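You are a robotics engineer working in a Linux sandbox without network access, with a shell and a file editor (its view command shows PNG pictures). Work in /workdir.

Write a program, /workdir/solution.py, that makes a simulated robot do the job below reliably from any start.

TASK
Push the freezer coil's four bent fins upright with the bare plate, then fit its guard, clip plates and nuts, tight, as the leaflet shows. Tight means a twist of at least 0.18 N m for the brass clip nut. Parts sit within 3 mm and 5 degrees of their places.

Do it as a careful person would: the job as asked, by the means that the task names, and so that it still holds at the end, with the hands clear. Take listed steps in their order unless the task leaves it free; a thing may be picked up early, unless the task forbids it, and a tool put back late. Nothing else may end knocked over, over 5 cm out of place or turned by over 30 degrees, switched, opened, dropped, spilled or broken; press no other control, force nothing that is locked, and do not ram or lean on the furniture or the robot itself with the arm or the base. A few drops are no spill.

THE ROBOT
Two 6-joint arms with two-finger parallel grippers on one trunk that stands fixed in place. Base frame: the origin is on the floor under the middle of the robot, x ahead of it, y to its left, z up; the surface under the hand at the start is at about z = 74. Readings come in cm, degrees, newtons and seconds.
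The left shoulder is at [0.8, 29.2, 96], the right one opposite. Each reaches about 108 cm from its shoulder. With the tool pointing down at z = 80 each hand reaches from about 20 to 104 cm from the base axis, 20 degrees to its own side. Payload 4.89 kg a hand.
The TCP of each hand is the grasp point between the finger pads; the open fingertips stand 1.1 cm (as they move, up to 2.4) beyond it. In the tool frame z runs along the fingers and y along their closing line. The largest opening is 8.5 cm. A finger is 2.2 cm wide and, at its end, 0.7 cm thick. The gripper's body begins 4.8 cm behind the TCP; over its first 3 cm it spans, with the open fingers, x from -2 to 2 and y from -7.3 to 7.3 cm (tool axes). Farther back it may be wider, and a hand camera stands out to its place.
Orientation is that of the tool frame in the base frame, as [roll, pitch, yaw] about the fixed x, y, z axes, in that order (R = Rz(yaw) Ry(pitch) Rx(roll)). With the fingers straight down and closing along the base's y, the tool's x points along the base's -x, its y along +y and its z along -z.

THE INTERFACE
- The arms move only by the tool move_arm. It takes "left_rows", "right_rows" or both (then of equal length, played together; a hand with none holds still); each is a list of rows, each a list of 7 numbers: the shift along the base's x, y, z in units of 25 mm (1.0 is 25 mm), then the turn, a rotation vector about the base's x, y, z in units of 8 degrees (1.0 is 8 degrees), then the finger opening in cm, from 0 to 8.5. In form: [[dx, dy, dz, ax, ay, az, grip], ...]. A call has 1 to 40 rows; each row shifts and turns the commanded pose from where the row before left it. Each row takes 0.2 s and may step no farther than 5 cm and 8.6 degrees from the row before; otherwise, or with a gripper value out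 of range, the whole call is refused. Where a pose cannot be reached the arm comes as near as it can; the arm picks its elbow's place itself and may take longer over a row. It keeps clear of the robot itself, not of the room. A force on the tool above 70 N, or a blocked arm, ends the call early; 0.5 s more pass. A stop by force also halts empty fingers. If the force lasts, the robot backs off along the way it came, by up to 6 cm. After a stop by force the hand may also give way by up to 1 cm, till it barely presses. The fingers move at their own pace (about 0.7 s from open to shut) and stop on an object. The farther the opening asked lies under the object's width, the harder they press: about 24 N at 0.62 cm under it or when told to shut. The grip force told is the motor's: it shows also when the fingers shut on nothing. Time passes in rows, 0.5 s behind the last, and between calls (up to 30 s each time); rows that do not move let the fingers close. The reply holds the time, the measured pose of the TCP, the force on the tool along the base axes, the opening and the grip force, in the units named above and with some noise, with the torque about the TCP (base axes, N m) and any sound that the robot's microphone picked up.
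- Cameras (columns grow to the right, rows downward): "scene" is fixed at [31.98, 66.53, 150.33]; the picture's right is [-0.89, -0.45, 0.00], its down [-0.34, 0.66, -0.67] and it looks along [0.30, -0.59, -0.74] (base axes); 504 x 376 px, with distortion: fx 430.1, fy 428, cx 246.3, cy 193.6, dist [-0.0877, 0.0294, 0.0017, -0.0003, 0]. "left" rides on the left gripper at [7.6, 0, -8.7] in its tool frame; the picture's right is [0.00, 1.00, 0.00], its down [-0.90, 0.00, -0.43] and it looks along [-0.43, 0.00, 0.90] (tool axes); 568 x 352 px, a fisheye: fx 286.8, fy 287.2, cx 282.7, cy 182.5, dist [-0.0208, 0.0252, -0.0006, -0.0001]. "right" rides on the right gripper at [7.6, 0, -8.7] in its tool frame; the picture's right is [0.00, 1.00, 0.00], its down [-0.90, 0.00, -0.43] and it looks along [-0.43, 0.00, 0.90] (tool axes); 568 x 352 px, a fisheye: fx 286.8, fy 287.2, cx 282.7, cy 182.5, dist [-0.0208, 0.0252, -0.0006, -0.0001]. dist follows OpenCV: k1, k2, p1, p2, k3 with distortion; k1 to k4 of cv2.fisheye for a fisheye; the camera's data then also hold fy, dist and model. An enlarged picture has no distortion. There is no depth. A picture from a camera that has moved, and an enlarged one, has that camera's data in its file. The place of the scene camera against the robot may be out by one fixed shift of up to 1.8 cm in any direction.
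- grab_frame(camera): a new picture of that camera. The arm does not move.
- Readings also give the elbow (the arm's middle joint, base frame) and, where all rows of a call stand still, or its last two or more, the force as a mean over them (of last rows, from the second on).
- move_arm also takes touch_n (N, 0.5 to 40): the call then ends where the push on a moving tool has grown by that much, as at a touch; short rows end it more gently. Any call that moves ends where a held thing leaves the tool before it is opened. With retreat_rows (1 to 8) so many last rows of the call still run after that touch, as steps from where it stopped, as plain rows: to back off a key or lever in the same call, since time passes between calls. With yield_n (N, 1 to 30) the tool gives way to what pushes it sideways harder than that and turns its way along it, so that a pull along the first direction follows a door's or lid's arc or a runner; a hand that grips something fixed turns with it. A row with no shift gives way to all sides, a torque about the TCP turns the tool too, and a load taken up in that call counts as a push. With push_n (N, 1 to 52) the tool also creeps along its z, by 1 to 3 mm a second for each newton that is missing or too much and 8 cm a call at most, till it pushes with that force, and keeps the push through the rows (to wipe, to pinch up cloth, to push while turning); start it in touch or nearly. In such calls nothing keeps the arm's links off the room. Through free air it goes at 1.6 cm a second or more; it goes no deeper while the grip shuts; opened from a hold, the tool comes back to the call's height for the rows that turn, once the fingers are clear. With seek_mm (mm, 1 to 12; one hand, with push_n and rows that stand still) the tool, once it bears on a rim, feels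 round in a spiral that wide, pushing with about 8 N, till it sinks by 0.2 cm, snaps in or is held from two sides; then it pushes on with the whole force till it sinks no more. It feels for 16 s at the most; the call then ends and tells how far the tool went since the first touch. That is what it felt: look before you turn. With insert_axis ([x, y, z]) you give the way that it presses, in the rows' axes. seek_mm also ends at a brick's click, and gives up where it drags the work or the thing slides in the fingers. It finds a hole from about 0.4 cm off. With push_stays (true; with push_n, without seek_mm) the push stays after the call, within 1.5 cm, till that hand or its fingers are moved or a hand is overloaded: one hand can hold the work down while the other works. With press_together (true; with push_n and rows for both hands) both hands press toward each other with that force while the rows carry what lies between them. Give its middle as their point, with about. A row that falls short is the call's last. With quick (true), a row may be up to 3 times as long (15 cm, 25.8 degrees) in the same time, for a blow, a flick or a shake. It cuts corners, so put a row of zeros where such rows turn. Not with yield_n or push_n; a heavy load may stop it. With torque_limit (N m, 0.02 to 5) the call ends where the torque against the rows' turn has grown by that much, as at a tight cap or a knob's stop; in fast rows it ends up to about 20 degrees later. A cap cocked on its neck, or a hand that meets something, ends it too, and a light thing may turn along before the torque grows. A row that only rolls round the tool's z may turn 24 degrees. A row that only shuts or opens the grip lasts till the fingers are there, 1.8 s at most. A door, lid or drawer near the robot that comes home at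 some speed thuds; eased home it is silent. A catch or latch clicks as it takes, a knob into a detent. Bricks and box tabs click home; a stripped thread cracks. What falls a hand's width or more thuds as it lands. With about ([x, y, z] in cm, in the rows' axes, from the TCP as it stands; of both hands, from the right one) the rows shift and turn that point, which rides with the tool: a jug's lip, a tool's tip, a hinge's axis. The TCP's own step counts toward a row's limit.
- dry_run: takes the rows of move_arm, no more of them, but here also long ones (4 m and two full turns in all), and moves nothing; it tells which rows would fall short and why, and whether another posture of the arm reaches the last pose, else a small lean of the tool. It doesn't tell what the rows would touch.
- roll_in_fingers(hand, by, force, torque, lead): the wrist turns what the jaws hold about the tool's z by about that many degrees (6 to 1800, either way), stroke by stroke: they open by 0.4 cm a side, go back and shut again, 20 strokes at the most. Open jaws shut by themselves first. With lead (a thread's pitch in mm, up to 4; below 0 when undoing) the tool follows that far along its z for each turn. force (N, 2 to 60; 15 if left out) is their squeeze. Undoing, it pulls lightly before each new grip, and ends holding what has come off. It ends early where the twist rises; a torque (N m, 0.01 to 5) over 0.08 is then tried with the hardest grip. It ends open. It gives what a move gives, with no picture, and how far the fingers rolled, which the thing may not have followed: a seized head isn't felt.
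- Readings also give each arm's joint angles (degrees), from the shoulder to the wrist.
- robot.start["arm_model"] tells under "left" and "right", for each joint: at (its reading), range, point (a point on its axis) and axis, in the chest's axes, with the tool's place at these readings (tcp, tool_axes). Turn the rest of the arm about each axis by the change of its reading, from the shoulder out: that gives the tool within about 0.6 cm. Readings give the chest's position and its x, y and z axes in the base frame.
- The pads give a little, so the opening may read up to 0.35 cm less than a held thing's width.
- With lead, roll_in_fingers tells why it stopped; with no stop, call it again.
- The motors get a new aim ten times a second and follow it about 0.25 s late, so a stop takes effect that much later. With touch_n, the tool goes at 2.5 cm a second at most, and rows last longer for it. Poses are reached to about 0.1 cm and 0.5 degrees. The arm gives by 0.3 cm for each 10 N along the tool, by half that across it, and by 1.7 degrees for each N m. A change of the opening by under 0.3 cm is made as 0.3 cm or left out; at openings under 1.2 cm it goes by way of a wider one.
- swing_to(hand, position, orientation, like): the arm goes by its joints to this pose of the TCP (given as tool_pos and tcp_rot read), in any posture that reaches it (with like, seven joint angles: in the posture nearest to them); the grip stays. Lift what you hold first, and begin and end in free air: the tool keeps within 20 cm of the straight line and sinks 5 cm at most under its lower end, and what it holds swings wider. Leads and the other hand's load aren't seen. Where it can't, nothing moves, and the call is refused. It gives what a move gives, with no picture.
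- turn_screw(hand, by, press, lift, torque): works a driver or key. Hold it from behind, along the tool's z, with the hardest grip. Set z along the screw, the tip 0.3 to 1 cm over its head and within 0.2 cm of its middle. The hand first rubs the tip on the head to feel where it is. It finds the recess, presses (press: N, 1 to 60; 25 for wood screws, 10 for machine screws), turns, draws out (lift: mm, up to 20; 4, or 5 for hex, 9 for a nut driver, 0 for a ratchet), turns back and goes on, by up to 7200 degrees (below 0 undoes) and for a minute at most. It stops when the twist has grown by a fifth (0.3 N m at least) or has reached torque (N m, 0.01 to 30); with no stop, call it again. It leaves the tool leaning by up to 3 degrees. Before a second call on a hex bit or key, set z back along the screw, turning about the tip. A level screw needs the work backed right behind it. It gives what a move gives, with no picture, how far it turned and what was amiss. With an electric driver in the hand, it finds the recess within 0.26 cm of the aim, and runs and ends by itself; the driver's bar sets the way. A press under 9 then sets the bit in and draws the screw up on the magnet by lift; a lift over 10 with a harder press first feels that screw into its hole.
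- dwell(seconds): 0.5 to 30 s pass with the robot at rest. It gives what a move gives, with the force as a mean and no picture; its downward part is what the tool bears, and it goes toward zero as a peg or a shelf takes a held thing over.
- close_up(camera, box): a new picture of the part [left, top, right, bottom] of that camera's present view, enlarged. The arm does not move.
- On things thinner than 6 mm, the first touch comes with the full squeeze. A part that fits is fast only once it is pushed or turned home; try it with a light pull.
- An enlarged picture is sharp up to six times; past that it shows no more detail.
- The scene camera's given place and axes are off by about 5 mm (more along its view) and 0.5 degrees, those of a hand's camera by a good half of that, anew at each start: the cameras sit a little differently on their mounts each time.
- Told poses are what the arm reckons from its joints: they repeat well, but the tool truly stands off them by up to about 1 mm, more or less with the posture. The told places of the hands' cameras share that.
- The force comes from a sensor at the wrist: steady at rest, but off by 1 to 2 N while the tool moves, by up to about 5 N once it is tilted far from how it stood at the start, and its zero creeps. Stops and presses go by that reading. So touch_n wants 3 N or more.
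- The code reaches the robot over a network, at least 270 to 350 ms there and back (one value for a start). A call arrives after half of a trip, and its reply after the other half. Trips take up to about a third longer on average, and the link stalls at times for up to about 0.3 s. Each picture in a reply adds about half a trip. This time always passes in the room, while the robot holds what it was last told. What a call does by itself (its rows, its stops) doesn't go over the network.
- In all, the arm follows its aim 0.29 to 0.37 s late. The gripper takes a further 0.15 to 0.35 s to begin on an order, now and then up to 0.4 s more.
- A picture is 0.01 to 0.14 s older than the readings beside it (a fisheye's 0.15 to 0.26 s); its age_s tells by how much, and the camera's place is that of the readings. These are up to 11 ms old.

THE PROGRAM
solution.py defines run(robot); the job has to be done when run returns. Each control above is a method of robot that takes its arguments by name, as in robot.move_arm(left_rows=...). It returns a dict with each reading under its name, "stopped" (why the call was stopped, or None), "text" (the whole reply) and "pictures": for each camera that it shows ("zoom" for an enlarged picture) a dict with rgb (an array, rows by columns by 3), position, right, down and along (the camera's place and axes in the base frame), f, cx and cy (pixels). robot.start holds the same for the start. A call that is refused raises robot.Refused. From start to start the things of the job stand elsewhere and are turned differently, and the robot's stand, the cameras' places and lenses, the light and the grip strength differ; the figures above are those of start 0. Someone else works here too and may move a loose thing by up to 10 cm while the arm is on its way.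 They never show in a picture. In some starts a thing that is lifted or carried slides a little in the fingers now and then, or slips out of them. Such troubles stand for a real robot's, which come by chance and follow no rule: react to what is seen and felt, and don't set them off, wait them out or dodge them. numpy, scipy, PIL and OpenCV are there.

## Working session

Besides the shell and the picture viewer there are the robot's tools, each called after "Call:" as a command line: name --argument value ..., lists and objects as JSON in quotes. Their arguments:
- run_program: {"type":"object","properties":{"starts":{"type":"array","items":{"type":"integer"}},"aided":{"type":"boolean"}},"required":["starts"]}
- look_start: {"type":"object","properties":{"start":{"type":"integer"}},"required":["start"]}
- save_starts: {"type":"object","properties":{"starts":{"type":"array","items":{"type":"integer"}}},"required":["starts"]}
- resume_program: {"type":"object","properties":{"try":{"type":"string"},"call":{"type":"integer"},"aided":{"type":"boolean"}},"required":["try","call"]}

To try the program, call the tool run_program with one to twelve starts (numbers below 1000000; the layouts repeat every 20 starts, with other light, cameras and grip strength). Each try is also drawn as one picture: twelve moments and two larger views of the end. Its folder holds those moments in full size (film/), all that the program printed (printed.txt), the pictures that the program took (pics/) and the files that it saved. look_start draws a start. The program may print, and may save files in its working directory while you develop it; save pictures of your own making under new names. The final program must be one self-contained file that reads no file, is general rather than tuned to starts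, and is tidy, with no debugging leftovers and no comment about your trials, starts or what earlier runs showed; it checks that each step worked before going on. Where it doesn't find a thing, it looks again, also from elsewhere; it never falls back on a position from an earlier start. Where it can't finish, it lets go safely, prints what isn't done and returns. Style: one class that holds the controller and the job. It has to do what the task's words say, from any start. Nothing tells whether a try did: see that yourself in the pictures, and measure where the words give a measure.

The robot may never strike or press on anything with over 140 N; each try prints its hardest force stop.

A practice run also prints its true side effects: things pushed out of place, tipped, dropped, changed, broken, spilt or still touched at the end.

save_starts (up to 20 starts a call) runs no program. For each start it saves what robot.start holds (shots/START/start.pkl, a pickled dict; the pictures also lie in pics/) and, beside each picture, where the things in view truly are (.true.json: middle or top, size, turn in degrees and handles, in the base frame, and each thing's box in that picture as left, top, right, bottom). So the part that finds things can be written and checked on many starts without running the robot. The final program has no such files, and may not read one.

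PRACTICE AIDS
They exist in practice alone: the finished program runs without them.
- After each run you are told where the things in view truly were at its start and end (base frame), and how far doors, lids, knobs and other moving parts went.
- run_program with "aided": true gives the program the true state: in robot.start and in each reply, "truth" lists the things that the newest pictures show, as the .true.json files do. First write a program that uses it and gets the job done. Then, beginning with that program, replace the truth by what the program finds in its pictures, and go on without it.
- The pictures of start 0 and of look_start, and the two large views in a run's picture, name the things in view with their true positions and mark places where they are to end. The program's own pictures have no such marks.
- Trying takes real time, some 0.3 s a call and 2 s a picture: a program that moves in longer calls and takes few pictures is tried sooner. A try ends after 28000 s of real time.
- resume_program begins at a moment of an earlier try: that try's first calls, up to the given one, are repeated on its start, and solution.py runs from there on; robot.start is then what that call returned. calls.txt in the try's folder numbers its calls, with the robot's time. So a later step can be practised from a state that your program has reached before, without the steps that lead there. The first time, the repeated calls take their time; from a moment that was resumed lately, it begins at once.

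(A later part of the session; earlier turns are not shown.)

Call:
run_program --starts '[604,617,600,601,602,603,605,606,607,608,609,610]'

```text
start 604: the program ran to its end; ended at 1337 s after 440 calls; force stops 0; side effects: none; picture: runs/045_start604/film.png
truly, at the start (base frame, cm): wire guard middle [48.1, 23.8, 76.2], turned -1.0 degrees; padded clip plate middle [53.0, -24.3, 78.0], turned -1.0 degrees; padded clip plate middle [52.9, -33.3, 78.0], turned -1.0 degrees; brass clip nut middle [58.2, -37.3, 75.7], turned -171.0 degrees; brass clip nut middle [35.2, -15.9, 75.7], turned -40.0 degrees; folded work shirt middle [49.9, -60.2, 76.9], turned -89.0 degrees; second bent freezer fin middle [54.5, -1.5, 80.7], turned to 22.0 degrees (shut 0.0, open 33.0); folded work shirt middle [51.6, -59.7, 74.9], turned -92.0 degrees; first bent freezer fin middle [45.9, 1.9, 80.7], turned to 22.0 degrees (shut 0.0, open 33.0); fourth bent freezer fin middle [53.8, -8.2, 80.7], turned to 22.0 degrees (shut 0.0, open 33.0); third bent freezer fin middle [47.0, -4.5, 80.7], turned to 22.0 degrees (shut 0.0, open 33.0); freezer coil middle [50.3, -2.8, 78.9], turned -91.0 degrees; freezer coil leaflet middle [75.8, 1.7, 87.3], turned -89.0 degrees; standing bare plate middle [38.4, -32.8, 82.1], turned 89.0 degrees; green kit board middle [47.8, -2.8, 76.2], turned -91.0 degrees
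truly, at the end (base frame, cm): wire guard middle [50.3, -2.8, 83.2], turned -90.0 degrees; padded clip plate middle [47.2, 9.5, 82.2], turned -1.0 degrees; padded clip plate middle [47.0, -15.1, 82.2], turned 0.0 degrees; brass clip nut middle [44.0, -15.1, 82.9], turned -131.0 degrees; brass clip nut middle [44.3, 9.7, 82.9], turned -67.0 degrees; standing bare plate middle [38.5, -32.9, 82.1], turned 89.0 degrees; folded work shirt middle [49.9, -60.2, 76.9], turned -89.0 degrees; folded work shirt middle [51.6, -59.7, 74.9], turned -92.0 degrees; short return bend middle [64.0, 50.7, 76.7], turned -91.0 degrees; short return bend middle [64.1, 58.3, 76.7], turned -91.0 degrees; short return bend middle [69.5, 50.7, 76.7], turned -91.0 degrees
truly, parts that move: second bent freezer fin turns from 0 (shut) to 33 (open) degrees: 22 at the start, -0.5 to 22 on the way, -0.5 at the end; first bent freezer fin turns from 0 (shut) to 33 (open) degrees: 22 at the start, -0.5 to 22 on the way, -0.5 at the end; fourth bent freezer fin turns from 0 (shut) to 33 (open) degrees: 22 at the start, 0.1 to 22 on the way, 0.1 at the end; third bent freezer fin turns from 0 (shut) to 33 (open) degrees: 22 at the start, 0 to 22 on the way, -0 at the end
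The job is done.

start 617: the program ran to its end; ended at 1523 s after 494 calls; force stops 0; side effects: none; picture: runs/045_start617/film.png
truly, at the start (base frame, cm): wire guard middle [41.9, 31.8, 76.2], turned 8.0 degrees; padded clip plate middle [54.0, -15.0, 78.0], turned 8.0 degrees; padded clip plate middle [55.2, -24.0, 78.0], turned 8.0 degrees; brass clip nut middle [47.2, -21.2, 75.7], turned 94.0 degrees; brass clip nut middle [65.8, -23.6, 75.3], turned 101.0 degrees; second bent freezer fin middle [52.1, 7.7, 80.7], turned to 22.0 degrees (shut 0.0, open 33.0); first bent freezer fin middle [43.0, 9.9, 80.7], turned to 22.0 degrees (shut 0.0, open 33.0); fourth bent freezer fin middle [52.3, 1.1, 80.7], turned to 22.0 degrees (shut 0.0, open 33.0); third bent freezer fin middle [45.1, 3.7, 80.7], turned to 22.0 degrees (shut 0.0, open 33.0); freezer coil middle [48.1, 5.8, 78.9], turned -82.0 degrees; freezer coil leaflet middle [74.9, 8.5, 87.3], turned -72.0 degrees; green kit board middle [45.6, 5.5, 76.2], turned -82.0 degrees; folded work shirt middle [56.3, -51.0, 76.9], turned -81.0 degrees; folded work shirt middle [57.9, -50.2, 74.9], turned -83.0 degrees; standing bare plate middle [40.8, -25.6, 82.1], turned 98.0 degrees
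truly, at the end (base frame, cm): wire guard middle [48.0, 5.9, 83.2], turned -82.0 degrees; padded clip plate middle [43.2, 17.7, 82.2], turned 7.0 degrees; padded clip plate middle [46.8, -6.8, 82.2], turned 8.0 degrees; brass clip nut middle [40.3, 17.3, 82.9], turned 5.0 degrees; brass clip nut middle [43.7, -7.3, 82.9], turned -57.0 degrees; standing bare plate middle [40.8, -25.6, 82.1], turned 98.0 degrees; short return bend middle [53.6, 60.8, 76.7], turned -82.0 degrees; folded work shirt middle [56.3, -51.0, 76.9], turned -81.0 degrees; short return bend middle [52.5, 68.3, 76.7], turned -82.0 degrees; short return bend middle [59.0, 61.6, 76.7], turned -82.0 degrees; folded work shirt middle [57.9, -50.2, 74.9], turned -83.0 degrees; short return bend middle [58.0, 69.1, 76.7], turned -82.0 degrees; tall crossover bend middle [63.9, 66.1, 77.6], turned -82.0 degrees
truly, parts that move: second bent freezer fin turns from 0 (shut) to 33 (open) degrees: 22 at the start, 2 to 22 on the way, 2 at the end; first bent freezer fin turns from 0 (shut) to 33 (open) degrees: 22 at the start, 0 to 22 on the way, -0 at the end; fourth bent freezer fin turns from 0 (shut) to 33 (open) degrees: 22 at the start, 0 to 22 on the way, 0 at the end; third bent freezer fin turns from 0 (shut) to 33 (open) degrees: 22 at the start, 0 to 22 on the way, 0 at the end
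Mishap: a part slipped out of the fingers.
Mishap: a part slipped out of the fingers.
The job is done.

start 600: the program ran to its end; ended at 1530 s after 477 calls; force stops 0; side effects: none; picture: runs/045_start600/film.png
truly, at the start (base frame, cm): wire guard middle [72.1, 32.7, 76.2], turned -97.0 degrees; padded clip plate middle [65.1, -24.4, 78.0], turned -9.0 degrees; padded clip plate middle [63.7, -33.3, 78.0], turned -9.0 degrees; brass clip nut middle [74.5, -32.6, 74.8], turned -55.0 degrees; brass clip nut middle [49.6, -12.2, 75.7], turned -172.0 degrees; first bent freezer fin middle [61.9, 2.6, 80.7], turned to 22.0 degrees (shut 0.0, open 33.0); third bent freezer fin middle [62.1, -3.9, 80.7], turned to 22.0 degrees (shut 0.0, open 33.0); standing bare plate middle [49.4, -30.7, 82.1], turned 81.0 degrees; second bent freezer fin middle [70.0, -2.1, 80.7], turned to 22.0 degrees (shut 0.0, open 33.0); freezer coil middle [65.6, -2.7, 78.9], turned -99.0 degrees; fourth bent freezer fin middle [68.2, -8.5, 80.7], turned to 22.0 degrees (shut 0.0, open 33.0); folded work shirt middle [56.8, -59.5, 76.9], turned -98.0 degrees; folded work shirt middle [58.6, -59.2, 74.9], turned -100.0 degrees; green kit board middle [63.1, -2.3, 76.2], turned -99.0 degrees
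truly, at the end (base frame, cm): wire guard middle [65.5, -2.7, 83.2], turned 81.0 degrees; padded clip plate middle [64.3, 10.0, 82.2], turned -9.0 degrees; padded clip plate middle [60.3, -14.5, 82.2], turned -9.0 degrees; brass clip nut middle [57.5, -14.1, 82.9], turned -65.0 degrees; brass clip nut middle [61.4, 10.4, 82.9], turned 163.0 degrees; standing bare plate middle [49.5, -30.7, 82.1], turned 81.0 degrees; folded work shirt middle [56.8, -59.5, 76.9], turned -98.0 degrees; folded work shirt middle [58.6, -59.2, 74.9], turned -100.0 degrees
truly, parts that move: first bent freezer fin turns from 0 (shut) to 33 (open) degrees: 22 at the start, -0.1 to 22 on the way, -0.1 at the end; third bent freezer fin turns from 0 (shut) to 33 (open) degrees: 22 at the start, -0.2 to 22 on the way, -0.2 at the end; second bent freezer fin turns from 0 (shut) to 33 (open) degrees: 22 at the start, 0 to 22 on the way, -0 at the end; fourth bent freezer fin turns from 0 (shut) to 33 (open) degrees: 22 at the start, -0.4 to 22 on the way, -0.4 at the end
Mishap: a part slipped out of the fingers.
Mishap: a part slipped out of the fingers.
The job is done.

start 601: the program ran to its end; ended at 1316 s after 402 calls; force stops 0; side effects: none; picture: runs/045_start601/film.png
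truly, at the start (base frame, cm): wire guard middle [65.0, 36.2, 76.2], turned -155.0 degrees; padded clip plate middle [75.4, -18.7, 78.0], turned 10.0 degrees; padded clip plate middle [76.9, -27.6, 78.0], turned 10.0 degrees; brass clip nut middle [83.5, -31.1, 75.7], turned 137.0 degrees; brass clip nut middle [58.0, -26.4, 75.7], turned 5.0 degrees; standing bare plate middle [62.6, -29.8, 82.1], turned 100.0 degrees; first bent freezer fin middle [63.5, 5.8, 80.7], turned to 22.0 degrees (shut 0.0, open 33.0); third bent freezer fin middle [65.8, -0.3, 80.7], turned to 22.0 degrees (shut 0.0, open 33.0); second bent freezer fin middle [72.7, 4.0, 80.7], turned to 22.0 degrees (shut 0.0, open 33.0); freezer coil middle [68.7, 2.0, 78.9], turned -80.0 degrees; fourth bent freezer fin middle [73.1, -2.6, 80.7], turned to 22.0 degrees (shut 0.0, open 33.0); green kit board middle [66.2, 1.5, 76.2], turned -80.0 degrees
truly, at the end (base frame, cm): wire guard middle [68.7, 2.0, 83.2], turned 100.0 degrees; padded clip plate middle [63.5, 13.6, 82.2], turned 10.0 degrees; padded clip plate middle [67.7, -10.9, 82.2], turned 10.0 degrees; brass clip nut middle [64.8, -11.3, 82.9], turned 130.0 degrees; brass clip nut middle [60.5, 13.1, 82.9], turned 1.0 degrees; standing bare plate middle [62.6, -29.8, 82.1], turned 100.0 degrees
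truly, parts that move: first bent freezer fin turns from 0 (shut) to 33 (open) degrees: 22 at the start, -0.2 to 22 on the way, -0.2 at the end; third bent freezer fin turns from 0 (shut) to 33 (open) degrees: 22 at the start, 0 to 22 on the way, -0 at the end; second bent freezer fin turns from 0 (shut) to 33 (open) degrees: 22 at the start, -0.2 to 22 on the way, -0.2 at the end; fourth bent freezer fin turns from 0 (shut) to 33 (open) degrees: 22 at the start, -0.6 to 22 on the way, -0.6 at the end
The job is done.

start 602: the program ran to its end; ended at 1199 s after 379 calls; force stops 0; side effects: none; picture: runs/045_start602/film.png
truly, at the start (base frame, cm): wire guard middle [68.2, 34.1, 76.2], turned -139.0 degrees; padded clip plate middle [70.1, -21.6, 78.0], turned -4.0 degrees; padded clip plate middle [69.5, -30.6, 78.0], turned -4.0 degrees; brass clip nut middle [51.2, -15.5, 75.7], turned 126.0 degrees; brass clip nut middle [59.4, -25.3, 75.7], turned 160.0 degrees; first bent freezer fin middle [64.7, 5.0, 80.7], turned to 22.0 degrees (shut 0.0, open 33.0); third bent freezer fin middle [65.4, -1.4, 80.7], turned to 22.0 degrees (shut 0.0, open 33.0); standing bare plate middle [55.0, -29.2, 82.1], turned 86.0 degrees; second bent freezer fin middle [73.1, 1.0, 80.7], turned to 22.0 degrees (shut 0.0, open 33.0); freezer coil middle [68.8, 0.0, 78.9], turned -94.0 degrees; fourth bent freezer fin middle [71.9, -5.5, 80.7], turned to 22.0 degrees (shut 0.0, open 33.0); green kit board middle [66.3, 0.2, 76.2], turned -94.0 degrees; folded work shirt middle [64.8, -57.2, 76.9], turned -93.0 degrees; folded work shirt middle [66.5, -56.9, 74.9], turned -96.0 degrees; freezer coil leaflet middle [93.7, 9.3, 87.3], turned -95.0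 degrees
truly, at the end (base frame, cm): wire guard middle [68.7, 0.1, 83.2], turned 86.0 degrees; padded clip plate middle [66.5, 12.6, 82.2], turned -4.0 degrees; padded clip plate middle [64.6, -12.1, 82.2], turned -5.0 degrees; brass clip nut middle [63.6, 12.9, 82.9], turned 86.0 degrees; brass clip nut middle [61.7, -11.9, 82.9], turned -140.0 degrees; standing bare plate middle [55.0, -29.2, 82.1], turned 86.0 degrees; folded work shirt middle [64.8, -57.2, 76.9], turned -93.0 degrees; folded work shirt middle [66.5, -56.9, 74.9], turned -96.0 degrees
truly, parts that move: first bent freezer fin turns from 0 (shut) to 33 (open) degrees: 22 at the start, 0 to 22 on the way, 0 at the end; third bent freezer fin turns from 0 (shut) to 33 (open) degrees: 22 at the start, 0 to 22 on the way, -0 at the end; second bent freezer fin turns from 0 (shut) to 33 (open) degrees: 22 at the start, -0.2 to 22 on the way, -0.2 at the end; fourth bent freezer fin turns from 0 (shut) to 33 (open) degrees: 22 at the start, 0 to 22 on the way, 0 at the end
The job is done.

start 603: the program ran to its end; ended at 1625 s after 519 calls; force stops 0; side effects: none; picture: runs/045_start603/film.png
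truly, at the start (base frame, cm): wire guard middle [70.3, 33.4, 76.2], turned 82.0 degrees; padded clip plate middle [76.3, -21.5, 78.0], turned 4.0 degrees; padded clip plate middle [76.8, -30.5, 78.0], turned 4.0 degrees; brass clip nut middle [68.4, -26.9, 75.7], turned -3.0 degrees; brass clip nut middle [61.6, -34.8, 75.7], turned 48.0 degrees; standing bare plate middle [62.3, -31.1, 82.1], turned 94.0 degrees; first bent freezer fin middle [67.2, 4.2, 80.7], turned to 22.0 degrees (shut 0.0, open 33.0); third bent freezer fin middle [68.8, -2.1, 80.7], turned to 22.0 degrees (shut 0.0, open 33.0); folded work shirt middle [75.9, -57.5, 76.9], turned -85.0 degrees; second bent freezer fin middle [76.1, 1.3, 80.7], turned to 22.0 degrees (shut 0.0, open 33.0); freezer coil middle [71.9, -0.2, 78.9], turned -86.0 degrees; folded work shirt middle [77.6, -56.9, 74.9], turned -88.0 degrees; fourth bent freezer fin middle [75.8, -5.3, 80.7], turned to 22.0 degrees (shut 0.0, open 33.0); green kit board middle [69.4, -0.4, 76.2], turned -86.0 degrees
truly, at the end (base frame, cm): wire guard middle [71.8, -0.2, 83.2], turned -86.0 degrees; padded clip plate middle [67.9, 12.0, 82.2], turned 3.0 degrees; padded clip plate middle [69.5, -12.8, 82.2], turned 3.0 degrees; brass clip nut middle [65.0, 11.8, 82.9], turned 7.0 degrees; brass clip nut middle [66.5, -12.9, 82.9], turned 21.0 degrees; standing bare plate middle [62.4, -31.1, 82.1], turned 94.0 degrees
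truly, parts that move: first bent freezer fin turns from 0 (shut) to 33 (open) degrees: 22 at the start, -0.1 to 22 on the way, -0.1 at the end; third bent freezer fin turns from 0 (shut) to 33 (open) degrees: 22 at the start, 0 to 22 on the way, 0 at the end; second bent freezer fin turns from 0 (shut) to 33 (open) degrees: 22 at the start, -0.2 to 22 on the way, -0.2 at the end; fourth bent freezer fin turns from 0 (shut) to 33 (open) degrees: 22 at the start, 0 to 22 on the way, 0 at the end
Mishap: a part slipped out of the fingers.
Mishap: a part slipped out of the fingers.
Mishap: a part slipped out of the fingers.
The job is done.

start 605: the program ran to its end; ended at 1535 s after 497 calls; force stops 0; side effects: none; picture: runs/045_start605/film.png
truly, at the start (base frame, cm): wire guard middle [57.8, 27.4, 76.2], turned -7.0 degrees; padded clip plate middle [57.3, -21.0, 78.0], turned -7.0 degrees; padded clip plate middle [56.2, -29.9, 78.0], turned -7.0 degrees; brass clip nut middle [39.7, 6.0, 75.2], turned 72.0 degrees; brass clip nut middle [39.2, -22.6, 75.7], turned -117.0 degrees; first bent freezer fin middle [53.2, 5.9, 80.7], turned to 22.0 degrees (shut 0.0, open 33.0); standing bare plate middle [41.8, -27.8, 82.1], turned 83.0 degrees; second bent freezer fin middle [61.4, 1.5, 80.7], turned to 22.0 degrees (shut 0.0, open 33.0); third bent freezer fin middle [53.6, -0.5, 80.7], turned to 22.0 degrees (shut 0.0, open 33.0); freezer coil middle [57.0, 0.7, 78.9], turned -97.0 degrees; fourth bent freezer fin middle [59.8, -5.0, 80.7], turned to 22.0 degrees (shut 0.0, open 33.0); folded work shirt middle [50.2, -56.3, 76.9], turned -96.0 degrees; green kit board middle [54.5, 1.0, 76.2], turned -97.0 degrees; folded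 work shirt middle [52.0, -56.0, 74.9], turned -99.0 degrees; freezer coil leaflet middle [84.5, -0.2, 87.3], turned -95.0 degrees
truly, at the end (base frame, cm): wire guard middle [57.0, 0.7, 83.2], turned -97.0 degrees; padded clip plate middle [55.4, 13.3, 82.2], turned -8.0 degrees; padded clip plate middle [52.2, -11.1, 82.2], turned -7.0 degrees; brass clip nut middle [52.4, 13.8, 82.9], turned 59.0 degrees; brass clip nut middle [49.3, -10.8, 82.9], turned 164.0 degrees; standing bare plate middle [41.8, -27.7, 82.1], turned 83.0 degrees; folded work shirt middle [50.2, -56.3, 76.9], turned -96.0 degrees; folded work shirt middle [52.0, -56.0, 74.9], turned -99.0 degrees
truly, parts that move: first bent freezer fin turns from 0 (shut) to 33 (open) degrees: 22 at the start, -0.4 to 22 on the way, -0.4 at the end; second bent freezer fin turns from 0 (shut) to 33 (open) degrees: 22 at the start, -0.4 to 22 on the way, -0.4 at the end; third bent freezer fin turns from 0 (shut) to 33 (open) degrees: 22 at the start, 0 to 22 on the way, 0 at the end; fourth bent freezer fin turns from 0 (shut) to 33 (open) degrees: 22 at the start, 0 to 22 on the way, -0 at the end
Mishap: the bare plate slipped out of the fingers.
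The job is done.

start 606: the program ran to its end; ended at 1755 s after 627 calls; force stops 0; side effects: none; picture: runs/045_start606/film.png
truly, at the start (base frame, cm): wire guard middle [51.2, 27.9, 76.2], turned 12.0 degrees; padded clip plate middle [66.4, -18.1, 78.0], turned 12.0 degrees; padded clip plate middle [68.2, -26.9, 78.0], turned 12.0 degrees; brass clip nut middle [70.4, -22.4, 75.7], turned 13.0 degrees; brass clip nut middle [78.6, -27.2, 75.0], turned -130.0 degrees; first bent freezer fin middle [53.8, 6.0, 80.7], turned to 22.0 degrees (shut 0.0, open 33.0); second bent freezer fin middle [63.0, 4.5, 80.7], turned to 22.0 degrees (shut 0.0, open 33.0); third bent freezer fin middle [56.2, 0.0, 80.7], turned to 22.0 degrees (shut 0.0, open 33.0); folded work shirt middle [71.1, -53.8, 76.9], turned -77.0 degrees; standing bare plate middle [54.0, -29.5, 82.1], turned 102.0 degrees; freezer coil middle [59.1, 2.4, 78.9], turned -78.0 degrees; folded work shirt middle [72.7, -52.9, 74.9], turned -80.0 degrees; fourth bent freezer fin middle [63.6, -2.1, 80.7], turned to 22.0 degrees (shut 0.0, open 33.0); green kit board middle [56.6, 1.8, 76.2], turned -78.0 degrees; freezer coil leaflet middle [84.8, 3.4, 87.3], turned -84.0 degrees
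truly, at the end (base frame, cm): wire guard middle [59.3, 3.1, 83.2], turned -76.0 degrees; padded clip plate middle [53.4, 14.4, 82.2], turned 13.0 degrees; padded clip plate middle [59.2, -9.7, 82.2], turned 13.0 degrees; brass clip nut middle [56.3, -10.5, 82.9], turned 162.0 degrees; brass clip nut middle [50.4, 13.6, 82.9], turned -142.0 degrees; standing bare plate middle [54.0, -29.5, 82.1], turned 102.0 degrees; short return bend middle [60.9, 57.6, 76.7], turned -78.0 degrees; short return bend middle [59.4, 65.0, 76.7], turned -78.0 degrees; short return bend middle [66.3, 58.7, 76.7], turned -78.0 degrees; short return bend middle [64.8, 66.1, 76.7], turned -78.0 degrees
truly, parts that move: first bent freezer fin turns from 0 (shut) to 33 (open) degrees: 22 at the start, -0.3 to 22 on the way, -0.3 at the end; second bent freezer fin turns from 0 (shut) to 33 (open) degrees: 22 at the start, -0 to 22 on the way, -0 at the end; third bent freezer fin turns from 0 (shut) to 33 (open) degrees: 22 at the start, -0.1 to 22 on the way, -0.1 at the end; fourth bent freezer fin turns from 0 (shut) to 33 (open) degrees: 22 at the start, 0 to 22 on the way, 0 at the end
Mishap: a part slipped out of the fingers.
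Mishap: a part slipped out of the fingers.
Not done: straightening the fins and putting the bare plate back; fitting the guard.

start 607: the program ran to its end; ended at 1418 s after 446 calls; force stops 0; side effects: none; picture: runs/045_start607/film.png
truly, at the start (base frame, cm): wire guard middle [43.3, 54.4, 76.2], turned 7.0 degrees; padded clip plate middle [51.3, -0.1, 78.0], turned 9.0 degrees; padded clip plate middle [52.6, -9.0, 78.0], turned 9.0 degrees; brass clip nut middle [33.9, -7.1, 75.7], turned 84.0 degrees; brass clip nut middle [28.0, 4.3, 75.3], turned 102.0 degrees; standing bare plate middle [38.3, -10.9, 82.1], turned 99.0 degrees; second bent freezer fin middle [49.0, 22.6, 80.7], turned to 22.0 degrees (shut 0.0, open 33.0); freezer coil leaflet middle [73.2, 20.9, 87.3], turned -78.0 degrees; first bent freezer fin middle [39.9, 24.6, 80.7], turned to 22.0 degrees (shut 0.0, open 33.0); fourth bent freezer fin middle [49.4, 16.0, 80.7], turned to 22.0 degrees (shut 0.0, open 33.0); freezer coil middle [45.0, 20.7, 78.9], turned -81.0 degrees; third bent freezer fin middle [42.1, 18.5, 80.7], turned to 22.0 degrees (shut 0.0, open 33.0); folded work shirt middle [54.1, -36.0, 76.9], turned -80.0 degrees; green kit board middle [42.6, 20.3, 76.2], turned -81.0 degrees; folded work shirt middle [55.7, -35.3, 74.9], turned -83.0 degrees
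truly, at the end (base frame, cm): wire guard middle [44.9, 20.8, 83.2], turned -81.0 degrees; padded clip plate middle [40.0, 32.5, 82.2], turned 9.0 degrees; padded clip plate middle [43.8, 7.9, 82.2], turned 9.0 degrees; brass clip nut middle [40.8, 7.5, 82.9], turned 5.0 degrees; brass clip nut middle [37.0, 32.0, 82.9], turned 124.0 degrees; standing bare plate middle [38.4, -10.9, 82.1], turned 99.0 degrees; short return bend middle [49.7, 75.7, 76.7], turned -81.0 degrees; folded work shirt middle [54.1, -36.0, 76.9], turned -80.0 degrees; short return bend middle [48.6, 83.2, 76.7], turned -81.0 degrees; short return bend middle [55.2, 76.5, 76.7], turned -81.0 degrees; folded work shirt middle [55.7, -35.3, 74.9], turned -83.0 degrees; short return bend middle [54.0, 84.1, 76.7], turned -81.0 degrees; tall crossover bend middle [60.0, 81.1, 77.6], turned -81.0 degrees; collared gas stub middle [65.9, 79.0, 77.4], turned 99.0 degrees; necked liquid stub middle [65.0, 84.9, 77.1], turned 99.0 degrees
truly, parts that move: second bent freezer fin turns from 0 (shut) to 33 (open) degrees: 22 at the start, 0 to 22 on the way, 0 at the end; first bent freezer fin turns from 0 (shut) to 33 (open) degrees: 22 at the start, -0 to 22 on the way, -0 at the end; fourth bent freezer fin turns from 0 (shut) to 33 (open) degrees: 22 at the start, -0.7 to 22 on the way, -0.7 at the end; third bent freezer fin turns from 0 (shut) to 33 (open) degrees: 22 at the start, -0.1 to 22 on the way, -0.1 at the end
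The job is done.

start 608: the program ran to its end; ended at 1247 s after 388 calls; force stops 0; side effects: none; picture: runs/045_start608/film.png
truly, at the start (base frame, cm): wire guard middle [80.6, 28.1, 76.2], turned -13.0 degrees; padded clip plate middle [74.9, -20.0, 78.0], turned -13.0 degrees; padded clip plate middle [72.8, -28.7, 78.0], turned -13.0 degrees; brass clip nut middle [70.0, -32.6, 75.7], turned -153.0 degrees; brass clip nut middle [58.5, -8.8, 75.7], turned 50.0 degrees; standing bare plate middle [58.8, -25.1, 82.1], turned 77.0 degrees; folded work shirt middle [64.0, -54.3, 76.9], turned -102.0 degrees; folded work shirt middle [65.8, -54.2, 74.9], turned -105.0 degrees; first bent freezer fin middle [73.7, 7.2, 80.7], turned to 22.0 degrees (shut 0.0, open 33.0); fourth bent freezer fin middle [79.2, -4.3, 80.7], turned to 22.0 degrees (shut 0.0, open 33.0); third bent freezer fin middle [73.4, 0.8, 80.7], turned to 22.0 degrees (shut 0.0, open 33.0); freezer coil middle [76.9, 1.7, 78.9], turned -103.0 degrees; second bent freezer fin middle [81.4, 2.0, 80.7], turned to 22.0 degrees (shut 0.0, open 33.0); green kit board middle [74.5, 2.2, 76.2], turned -103.0 degrees
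truly, at the end (base frame, cm): wire guard middle [76.9, 1.7, 83.2], turned -103.0 degrees; padded clip plate middle [76.7, 14.5, 82.2], turned -14.0 degrees; padded clip plate middle [71.0, -9.7, 82.2], turned -13.0 degrees; brass clip nut middle [68.1, -9.0, 82.9], turned 158.0 degrees; brass clip nut middle [73.8, 15.1, 82.9], turned 10.0 degrees; standing bare plate middle [58.8, -25.1, 82.1], turned 77.0 degrees; folded work shirt middle [64.0, -54.3, 76.9], turned -102.0 degrees; folded work shirt middle [65.8, -54.2, 74.9], turned -105.0 degrees
truly, parts that move: first bent freezer fin turns from 0 (shut) to 33 (open) degrees: 22 at the start, 0 to 22 on the way, 0 at the end; fourth bent freezer fin turns from 0 (shut) to 33 (open) degrees: 22 at the start, 0.1 to 22 on the way, 0.1 at the end; third bent freezer fin turns from 0 (shut) to 33 (open) degrees: 22 at the start, 0 to 22 on the way, -0 at the end; second bent freezer fin turns from 0 (shut) to 33 (open) degrees: 22 at the start, -0.1 to 22 on the way, -0.1 at the end
The job is done.

start 609: the program ran to its end; ended at 1198 s after 382 calls; force stops 0; side effects: none; picture: runs/045_start609/film.png
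truly, at the start (base frame, cm): wire guard middle [61.0, 30.6, 76.2], turned 88.0 degrees; padded clip plate middle [63.1, -24.6, 78.0], turned -6.0 degrees; padded clip plate middle [62.1, -33.6, 78.0], turned -6.0 degrees; brass clip nut middle [45.5, -3.8, 75.7], turned 101.0 degrees; brass clip nut middle [48.6, 1.4, 75.7], turned 7.0 degrees; first bent freezer fin middle [58.5, 2.2, 80.7], turned to 22.0 degrees (shut 0.0, open 33.0); standing bare plate middle [47.8, -31.7, 82.1], turned 84.0 degrees; third bent freezer fin middle [59.0, -4.3, 80.7], turned to 22.0 degrees (shut 0.0, open 33.0); second bent freezer fin middle [66.8, -2.1, 80.7], turned to 22.0 degrees (shut 0.0, open 33.0); freezer coil middle [62.4, -2.9, 78.9], turned -96.0 degrees; fourth bent freezer fin middle [65.4, -8.6, 80.7], turned to 22.0 degrees (shut 0.0, open 33.0); green kit board middle [60.0, -2.7, 76.2], turned -96.0 degrees; folded work shirt middle [56.6, -60.1, 76.9], turned -95.0 degrees; folded work shirt middle [58.4, -59.7, 74.9], turned -98.0 degrees
truly, at the end (base frame, cm): wire guard middle [62.4, -2.9, 83.2], turned -96.0 degrees; padded clip plate middle [60.6, 9.7, 82.2], turned -6.0 degrees; padded clip plate middle [57.9, -14.9, 82.2], turned -6.0 degrees; brass clip nut middle [55.0, -14.6, 82.9], turned 61.0 degrees; brass clip nut middle [57.7, 10.0, 82.9], turned -2.0 degrees; standing bare plate middle [47.8, -31.8, 82.1], turned 84.0 degrees; folded work shirt middle [56.6, -60.1, 76.9], turned -95.0 degrees; folded work shirt middle [58.4, -59.7, 74.9], turned -98.0 degrees
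truly, parts that move: first bent freezer fin turns from 0 (shut) to 33 (open) degrees: 22 at the start, 0.1 to 22 on the way, 0.1 at the end; third bent freezer fin turns from 0 (shut) to 33 (open) degrees: 22 at the start, -0.3 to 22 on the way, -0.3 at the end; second bent freezer fin turns from 0 (shut) to 33 (open) degrees: 22 at the start, 0.5 to 22 on the way, 0.5 at the end; fourth bent freezer fin turns from 0 (shut) to 33 (open) degrees: 22 at the start, -0.5 to 22 on the way, -0.5 at the end
The job is done.

start 610: the program ran to its end; ended at 1321 s after 400 calls; force stops 0; side effects: none; picture: runs/045_start610/film.png
truly, at the start (base frame, cm): wire guard middle [46.1, 46.3, 76.2], turned 115.0 degrees; padded clip plate middle [49.8, -11.3, 78.0], turned -3.0 degrees; padded clip plate middle [49.4, -20.2, 78.0], turned -3.0 degrees; brass clip nut middle [33.0, 4.3, 75.7], turned -74.0 degrees; brass clip nut middle [50.4, -15.2, 75.7], turned -94.0 degrees; standing bare plate middle [34.9, -19.2, 82.1], turned 87.0 degrees; fourth bent freezer fin middle [51.1, 4.9, 80.7], turned to 22.0 degrees (shut 0.0, open 33.0); folded work shirt middle [45.4, -47.0, 76.9], turned -92.0 degrees; folded work shirt middle [47.2, -46.6, 74.9], turned -94.0 degrees; second bent freezer fin middle [52.2, 11.5, 80.7], turned to 22.0 degrees (shut 0.0, open 33.0); first bent freezer fin middle [43.6, 15.3, 80.7], turned to 22.0 degrees (shut 0.0, open 33.0); third bent freezer fin middle [44.5, 8.8, 80.7], turned to 22.0 degrees (shut 0.0, open 33.0); freezer coil leaflet middle [74.1, 12.3, 87.3], turned -88.0 degrees; freezer coil middle [47.9, 10.4, 78.9], turned -93.0 degrees; green kit board middle [45.4, 10.5, 76.2], turned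 -93.0 degrees
truly, at the end (base frame, cm): wire guard middle [47.8, 10.4, 83.2], turned -93.0 degrees; padded clip plate middle [45.3, 22.8, 82.2], turned -2.0 degrees; padded clip plate middle [44.1, -1.9, 82.2], turned -3.0 degrees; brass clip nut middle [42.3, 23.0, 82.9], turned -95.0 degrees; brass clip nut middle [41.1, -1.8, 82.9], turned -160.0 degrees; standing bare plate middle [34.9, -19.2, 82.1], turned 87.0 degrees; folded work shirt middle [45.4, -47.0, 76.9], turned -92.0 degrees; folded work shirt middle [47.2, -46.6, 74.9], turned -94.0 degrees; short return bend middle [63.4, 63.4, 76.7], turned -93.0 degrees; short return bend middle [63.8, 71.0, 76.7], turned -93.0 degrees; short return bend middle [68.9, 63.1, 76.7], turned -93.0 degrees
truly, parts that move: fourth bent freezer fin turns from 0 (shut) to 33 (open) degrees: 22 at the start, -0.1 to 22 on the way, -0.1 at the end; second bent freezer fin turns from 0 (shut) to 33 (open) degrees: 22 at the start, 0.8 to 22 on the way, 0.8 at the end; first bent freezer fin turns from 0 (shut) to 33 (open) degrees: 22 at the start, -0.4 to 22 on the way, -0.4 at the end; third bent freezer fin turns from 0 (shut) to 33 (open) degrees: 22 at the start, -0.1 to 22 on the way, -0.1 at the end
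The job is done.
```

```bash
cd /workdir && ls runs/045_start606 && cat runs/045_start606/printed.txt && head -3 runs/045_start606/calls.txt | cut -c1-400 && grep -n -i -E "stop|left the|roll" runs/045_start606/calls.txt | cut -c1-260 | head -70; cat dev/pc.py
```

```text
calls.txt
film
film.png
pics
printed.txt
solution.py
Mishap: a part slipped out of the fingers.
Mishap: a part slipped out of the fingers.
Not done: straightening the fins and putting the bare plate back; fitting the guard.
1 1.6 s move_arm
2 4.7 s move_arm
3 6.6 s move_arm
374:374 953.5 s roll_in_fingers
379:379 1027.3 s roll_in_fingers
384:384 1061.6 s roll_in_fingers
576:576 1558.5 s roll_in_fingers
581:581 1633.4 s roll_in_fingers
586:586 1658.1 s roll_in_fingers
import sys,glob,os
d=sys.argv[1]
pics=sorted(int(os.path.basename(f).split('_')[0]) for f in glob.glob(f'/workdir/runs/{d}/pics/*_zoom.png'))
calls=[int(l.split()[0]) for l in open(f'/workdir/runs/{d}/calls.txt') if 'close_up' in l]
m=dict(zip(pics,calls)); print(len(pics),len(calls),[(p,m.get(int(p))) for p in sys.argv[2:]])
```

View /workdir/runs/045_start606/film.png

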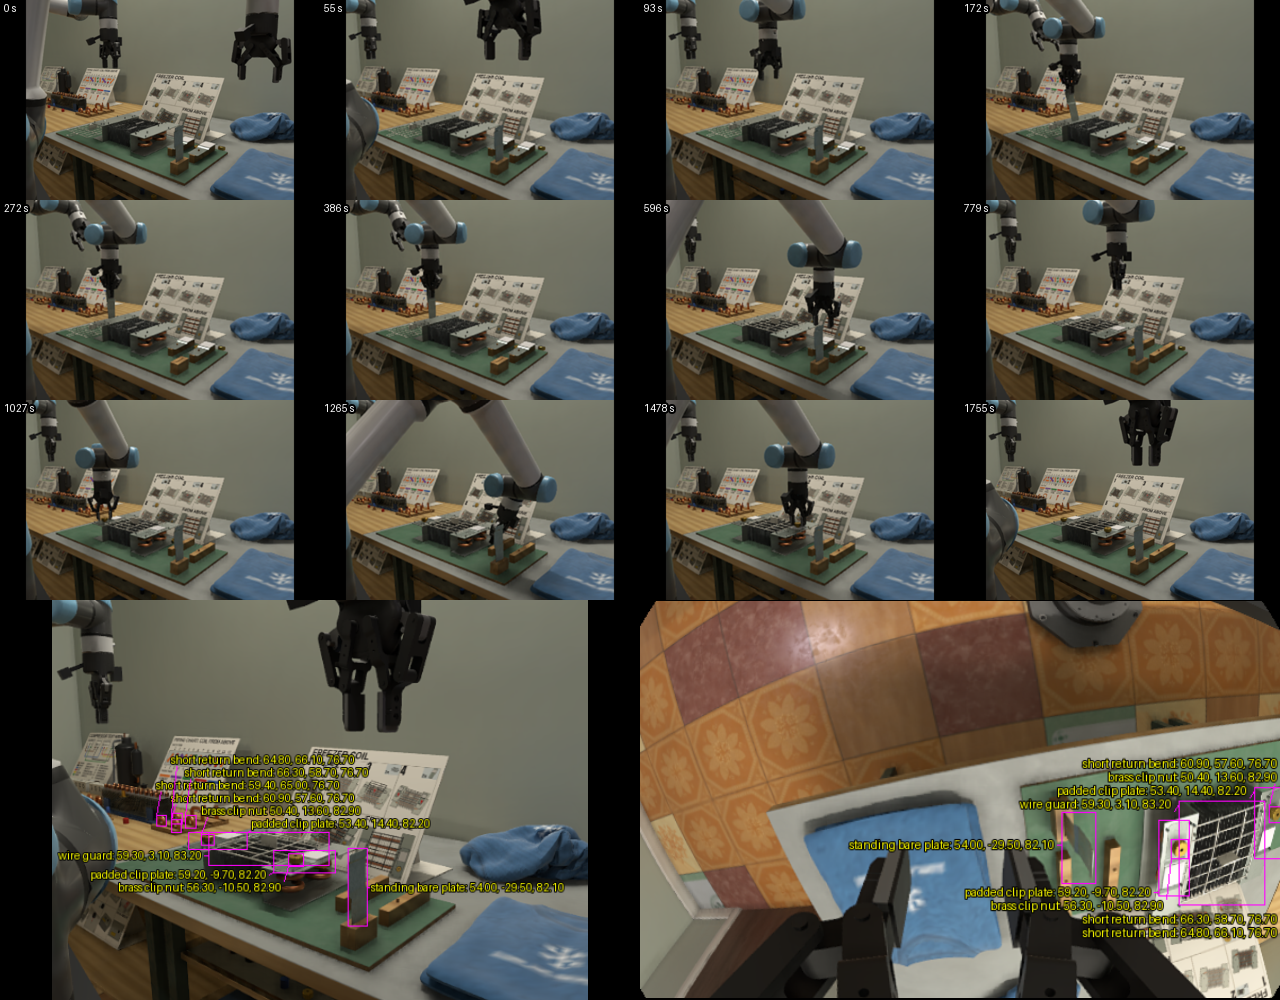

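```bash
cd /workdir && cat dev/p7_nuts.py
```

```text
    # ---- Finding nuts

    def measure_cast(self, view):
        """Learns the camera's colour cast from what is nearly grey in a picture."""
        colours = view["rgb"][::4, ::4].reshape(-1, 3)
        tints = np.log(colours[(colours.min(1) > 40) & (colours.max(1) < 220)] + 10)
        tints -= tints[:, 1:2]
        for spread in (0.2, 0.15, 0.1, 0.07):
            near = norm(tints - self.cast, axis=1) < spread
            if near.any():
                self.cast = np.median(tints[near], 0)

    def brass_patches(self, view, plane, half, cell, level):
        """The rims of the brass-coloured patches of about a nut's size, as points on a plane."""
        def disc(size):
            return cv2.getStructuringElement(cv2.MORPH_ELLIPSE, (int(size / cell) | 1,) * 2)

        def rims(mask):
            return cv2.findContours(mask, cv2.RETR_EXTERNAL, cv2.CHAIN_APPROX_NONE)[0]

        image, valid = self.plan_view(view, plane, (half, half), cell)
        image = cv2.GaussianBlur(image, (0, 0), 0.8)
        red, green, blue = (np.log(image + 10) - self.cast).transpose(2, 0, 1)
        brass = green - blue - np.maximum(1.4 * (red - green), 0.55 * (green - red)) > level
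        _, labels, stats, _ = cv2.connectedComponentsWithStats(np.uint8((image[..., 1] > 200) & (red < green + 0.12)))
        glare = (stats[labels, cv2.CC_STAT_AREA] * cell ** 2 < 7) & (labels > 0)
        mask = cv2.morphologyEx(np.uint8((brass | glare) & valid), cv2.MORPH_CLOSE, disc(0.1))
        cv2.drawContours(mask, rims(mask), -1, 1, cv2.FILLED)
        patches = []
        for rim in rims(cv2.morphologyEx(mask, cv2.MORPH_OPEN, disc(0.45))):
            sides = np.array(cv2.minAreaRect(rim)[1]) * cell
            left, top, width, height = cv2.boundingRect(rim)
            if 1.2 < sides.min() and 2 < sides.max() < 5 and brass[top:top + height, left:left + width].mean() > 0.04:
                patches.append(carry(plane, np.c_[rim[:, 0] * cell - half, np.zeros(len(rim))]))
        return patches

    def poses_from_rims(self, views, rims):
        """Poses of a nut that may explain its rims in some pictures, with a credit where the rims leave no doubt."""
        ways = np.array(ring(1, 0, 36))[1:, :2].T
        middle = np.vstack(rims).mean(0)
        extents = [(self.project(view, rim)[0] @ ways).max(0) for view, rim in zip(views, rims)]
        pixels = [self.project(view, middle)[1] / view["f"] for view in views]

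        def misses(step, start):
            hull = carry(start @ nudge(np.r_[step, 0]), NUT_HULL)
            return np.concatenate([((self.project(view, hull)[0] @ ways).max(0) - extent) * pixel
                                   for view, extent, pixel in zip(views, extents, pixels)])

        def solve(start):
            answer = least_squares(misses, np.zeros(5), loss="soft_l1", f_scale=0.03, x_scale=[1, 1, 1, 40, 40],
                                   max_nfev=25, args=(start,))
            return start @ nudge(np.r_[answer.x, 0]), abs(answer.fun).mean()

        nut, miss = min((solve(frame(*middle, yaw, pitch)) for yaw in (0, 90, 180, 270) for pitch in (20, 70, 120)),
                        key=lambda answer: answer[1])
        flipped, flipped_miss = solve(nut @ frame(roll=180))
        if flipped_miss < miss + 0.015:
            return [(nut, 0), (flipped, 0), (frame(*nut[:3, 3]), 0)]
        return [(nut, 0.2 * (miss < 0.085)), (frame(*nut[:3, 3]), 0)]

    def fit_nut_end(self, views, nut):
        """Fits the end of a nut that faces the cameras. A nut that nearly stands is taken to stand."""
        facing = [(inv(nut) @ view["camera"])[2, 3] for view in views]
        side = np.sign(max(facing, key=abs))
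        views = [view for view, height in zip(views, facing) if side * height > 4] or views
        model = NUT.outline if side > 0 else NUT_BACK
        nut, share = self.fit(views, model, nut, (0.2, 0.2, 0.2, 5, 5, 0.01), (0.3, 0.2, 0.1))
        if tilt_of(nut) < 5:
            return self.fit(views, model, frame(*nut[:3, 3]), (0.1, 0.1, 0.1, 0.01, 0.01, 0.01), (0.1,))
        return nut, share

    def nut_in(self, views, spot):
        """The pose of the nut that two pictures show near a spot, or None."""
        found = [(None, 0.6)]
        for level in (0.16, 0.25, 0.35):
            patches = [self.brass_patches(view, frame(*spot), 4.0, 0.03, level) for view in views]
            if all(patches) and max(share for _, share in found) < 0.9:
                rims = [min(rims, key=lambda rim: norm(rim.mean(0) - spot)) for rims in patches]
                for guess, credit in self.poses_from_rims(views, rims):
                    nut, share = self.fit_nut_end(views, guess)
                    found.append((nut, share + credit))
        return max(found, key=lambda answer: answer[1])[0]

    def measure_nut(self, spot):
        """Looks at a spot from its free sides till two pictures show a nut there. Returns its pose, or None."""
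        def cost(yaw):
            pose = self.within_reach("right", self.view_pose(spot, 29, yaw_of(self.coil["right"]) + yaw, 6, 24))
            sight = np.linspace(spot, carry(pose, CAMERA), 20)[2:]
            return self.awkwardness("right", pose, NUT.opening) + 2 * self.overlap("right", sight, 1.5)

        yaws, views = sorted(range(-150, 151, 15), key=cost), []
        while yaws and (len(views) < 2 or cost(yaws[0]) < 3):
            views.append(self.visit("right", spot + np.array(rectangle(3.2, 3.2)), 29, yaws[0], 6, 24, 90))
            yaws = [yaw for yaw in yaws if abs(wrap(yaw - yaws[0])) >= 75]
            for earlier in views[:-1]:
                nut = self.nut_in([earlier, views[-1]], spot)
                if nut is not None:
                    return nut
        return None

    def find_nut(self, taken):
        """The pose of a nut that is not on one of the taken studs. Glare may hide it from one side."""
        coil = self.coil["right"]
        self.set_grip("right", NUT.opening)
        for (yaw, ahead), (x, y) in product(((0, 8), (90, 25), (-90, 25)), self.lost + NUT.lookouts):
            view = self.visit("right", carry(coil @ frame(x, y, -6), rectangle(14, 14)), 34, yaw, 0, ahead, 95)
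            self.measure_cast(view)
            for z in (BOARD_TOP + 1, 1.2):
                for rim in self.brass_patches(view, coil @ frame(x, y, z), 18, 0.08, 0.28):
                    spot = rim.mean(0)
                    place = carry(inv(coil), spot)
                    on_coil = (abs(place[:2]) < (11, 15.5)).all()
                    fitted = any(norm((place - stud[:3, 3])[:2]) < 2 for stud in taken)
                    if on_coil == (z > 0) and place[0] > -23 and not fitted:
                        nut = self.measure_nut(spot)
                        if nut is not None:
                            return nut
        raise Unfinished("no loose nut was found")

    # ---- Fitting nuts

    def nut_grasps(self, nut):
        """For each lean against a nut's axis, the cost and the tool pose of the easiest grasp."""
        grasps = {}
        for lean in range(-170, 181, 10):
            poses = [nut @ frame(yaw=spin) @ nut_hold(lean) for spin in range(0, 360, 10)]
            costs = [self.awkwardness("right", pose, NUT.opening) if pose[2, 2] < -0.3 else np.inf for pose in poses]
            grasps[lean] = min(costs), poses[np.argmin(costs)]
        return grasps

    def plan_nut(self, nut):
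        """How to grip a nut, and where to set it down next if it cannot go straight to a stud."""
        def next_stage(grasps):
            plans = [(cost + ends[lean][0] + later, grasp, ends[lean][1])
                     for ends, later in stages for lean, (cost, grasp) in grasps.items()]
            return min(plans, key=lambda plan: plan[0])

        grasps, stages = self.nut_grasps(nut), []
        for rest in NUT_RESTS:
            ends = self.nut_grasps(self.coil["right"] @ rest)
            stages.append((ends, 1.5 + (next_stage(ends)[0] if stages else 0)))
        cost, grasp, release = next_stage(grasps)
        if tilt_of(nut) < 1 and grasps[0][0] < cost:
            (cost, grasp), release = grasps[0], None
        self.log("plan", round(cost, 2), np.array([s[1] for s in stages]), "tilt", round(tilt_of(nut)), "at", (inv(self.coil["right"]) @ nut)[:3, 3], nut[:3, 2], "grasp", grasp[:3, 2], release is not None and (release[:3, 2], round(tilt_of(release @ inv(grasp) @ nut))))
        return grasp, release

    def take_nut(self, taken):
        """Picks up a nut along its axis; one that lies awkwardly is first turned upright on a clip plate's pad."""
        nut = self.find_nut(taken)
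        for _ in range(6):
            grasp, release = self.plan_nut(nut)
            self.approach("right", grasp, 4, NUT.opening, 88.5)
            self.pick(NUT, nut, grasp)
            if release is None:
                return
            spot = (release @ self.held)[:3, 3]
            self.travel("right", frame(z=1.2) @ release, 88.5)
            self.move("right", frame(z=-0.4) @ release, 1.0, touch_n=3.5)
            self.release("right", NUT.opening)
            nut = self.measure_nut(spot)
            if nut is None:
                raise Unfinished("a nut did not stay where it was set down")
        raise Unfinished("a nut could not be stood upright")

    def start_nut(self, seat):
        """Sets the held nut on the tip of a stud."""
        def over(height):
            tool = seat @ frame(z=height) @ DOWN
            return frame(*carry(seat, (0, 0, height)) - (tool @ self.held)[:3, 3]) @ tool

        self.travel("right", over(1.8), 88.5)
        for height in (1.8, 1.4):
            self.sight_held()
            self.go("right", over(height), 4)
        short = self.lower("right", over(0.6), 0.6)
        self.log("nut short", short)

    def nut_height(self, seat, guess):
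        """How high above its seat the right camera sees a nut on a stud, or None."""
        expected = seat @ frame(z=guess)
        view = self.look("right", corners(expected, NUT.outline))
        nut, share = self.fit([view], NUT.outline, expected, (0.03, 0.03, 0.5, 1, 1, 0.01), (0.5, 0.25, 0.1))
        return (inv(seat) @ nut)[2, 3] if share > 0.5 else None

    def visit_stud(self, number):
        """Goes over a stud. Returns its nut's seat, and how high above that a nut is seen, if any."""
        seat = self.coil["right"] @ STUDS[number] @ NUT_SEAT
        self.set_grip("right", NUT.opening)
        self.travel("right", seat @ frame(z=6) @ DOWN)
        return seat, self.nut_height(seat, 0.3)

    def roll_nut(self, seat, height, turns, torque):
        """Screws a nut on or back. Returns its new height, and whether the twist rose to the torque."""
        self.state = self.robot.roll_in_fingers(hand="right", by=360 * turns, lead=turns / abs(turns), torque=torque)
        firm = "twist" in (self.state["stopped"] or "")
        self.aim["right"], self.grip["right"] = self.tool("right"), self.opening("right")
        self.release("right", NUT.opening, 0)
        height = self.nut_height(seat, max(0, height - 0.08 * turns))
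        if height is None:
            raise Unfinished("the nut came off its stud")
        self.go("right", seat @ frame(z=height + 1.75) @ DOWN, 3)
        self.log("nut height", height, firm)
        return height, firm

    def fit_nut(self, number):
        self.check_coil("right")
        seat, height = self.visit_stud(number)
        if height is None:
            self.take_nut(STUDS[:number])
            self.start_nut(seat)
            height = 0.6
        else:
            self.lower("right", seat @ frame(z=height + 1.75) @ DOWN, 0, 2.5)
        for torque in NUT_TORQUES:
            height, firm = self.roll_nut(seat, height, 3, torque)
            if firm and height < NUT_GAP:
                self.tight.add(number)
                break
            if firm:
                height, _ = self.roll_nut(seat, height, -1, 2 * torque)
        self.release("right", NUT.opening)

    def nut_tight(self, number):
        height = self.visit_stud(number)[1] if number in self.tight else None
        return height is not None and height < NUT_GAP
```

```bash
cd /workdir && ls runs/045_start606/pics | sed 's/^[0-9]*_//' | sort | uniq -c; ls runs/045_start606/film; cat runs/045_start606/pics/$(ls runs/045_start606/pics | grep json | tail -1); python3 - <<'EOF'
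import glob,os,json
d='045_start606'
pics=sorted(glob.glob(f'runs/{d}/pics/*_zoom.png'))
calls=[l.split()[:2] for l in open(f'runs/{d}/calls.txt') if 'close_up' in l]
print(len(pics),len(calls))
print([(os.path.basename(p)[:3],int(c[0]),int(float(c[1]))) for p,c in zip(pics,calls) if int(c[0])>330])
EOF
```

```text
      1 left.json
      1 left.png
      1 right.json
      1 right.png
      1 scene.json
      1 scene.png
    156 zoom.json
    156 zoom.png
00_0s.png
01_55s.png
02_93s.png
03_172s.png
04_272s.png
05_386s.png
06_596s.png
07_779s.png
08_1027s.png
09_1265s.png
10_1478s.png
11_1755s.png
{"position": [48.85, -12.26, 97.73], "right": [-0.2284, 0.9735, -0.0028], "down": [0.8784, 0.2073, 0.4307], "along": [0.42, 0.0959, -0.9025], "f": 1579.9, "cx": 305.2, "cy": 177.4, "age_s": 0.168}156 156
[('382', 333, 797), ('384', 335, 800), ('386', 337, 804), ('388', 339, 807), ('391', 342, 811), ('393', 344, 815), ('408', 358, 853), ('410', 360, 857), ('420', 369, 882), ('422', 371, 884), ('429', 377, 957), ('435', 382, 1031), ('440', 387, 1065), ('443', 390, 1070), ('446', 393, 1076), ('450', 396, 1081), ('453', 399, 1086), ('455', 401, 1089), ('457', 403, 1093), ('459', 405, 1096), ('461', 407, 1101), ('463', 409, 1105), ('465', 411, 1109), ('467', 413, 1114), ('469', 415, 1118), ('471', 417, 1124), ('474', 420, 1131), ('476', 422, 1134), ('478', 424, 1137), ('481', 426, 1140), ('483', 428, 1146), ('486', 431, 1152), ('488', 433, 1156), ('490', 435, 1164), ('493', 438, 1170), ('495', 440, 1173), ('498', 443, 1179), ('500', 445, 1183), ('502', 447, 1190), ('506', 450, 1201), ('509', 453, 1211), ('512', 456, 1215), ('514', 458, 1222), ('516', 460, 1229), ('518', 462, 1232), ('520', 464, 1236), ('523', 467, 1243), ('525', 469, 1247), ('540', 483, 1289), ('542', 485, 1293), ('557',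 499, 1333), ('559', 501, 1336), ('572', 514, 1369), ('574', 516, 1371), ('577', 519, 1376), ('579', 521, 1380), ('582', 524, 1385), ('585', 527, 1390), ('588', 530, 1396), ('593', 534, 1404), ('597', 538, 1413), ('600', 541, 1417), ('603', 544, 1422), ('605', 546, 1426), ('619', 560, 1460), ('621', 562, 1465), ('631', 571, 1488), ('633', 573, 1490), ('640', 579, 1562), ('645', 584, 1637), ('651', 589, 1661), ('655', 593, 1669), ('660', 598, 1683), ('664', 602, 1691), ('669', 607, 1705), ('672', 610, 1711), ('675', 613, 1718), ('681', 618, 1734), ('683', 620, 1738), ('686', 623, 1743), ('688', 625, 1747)]
```

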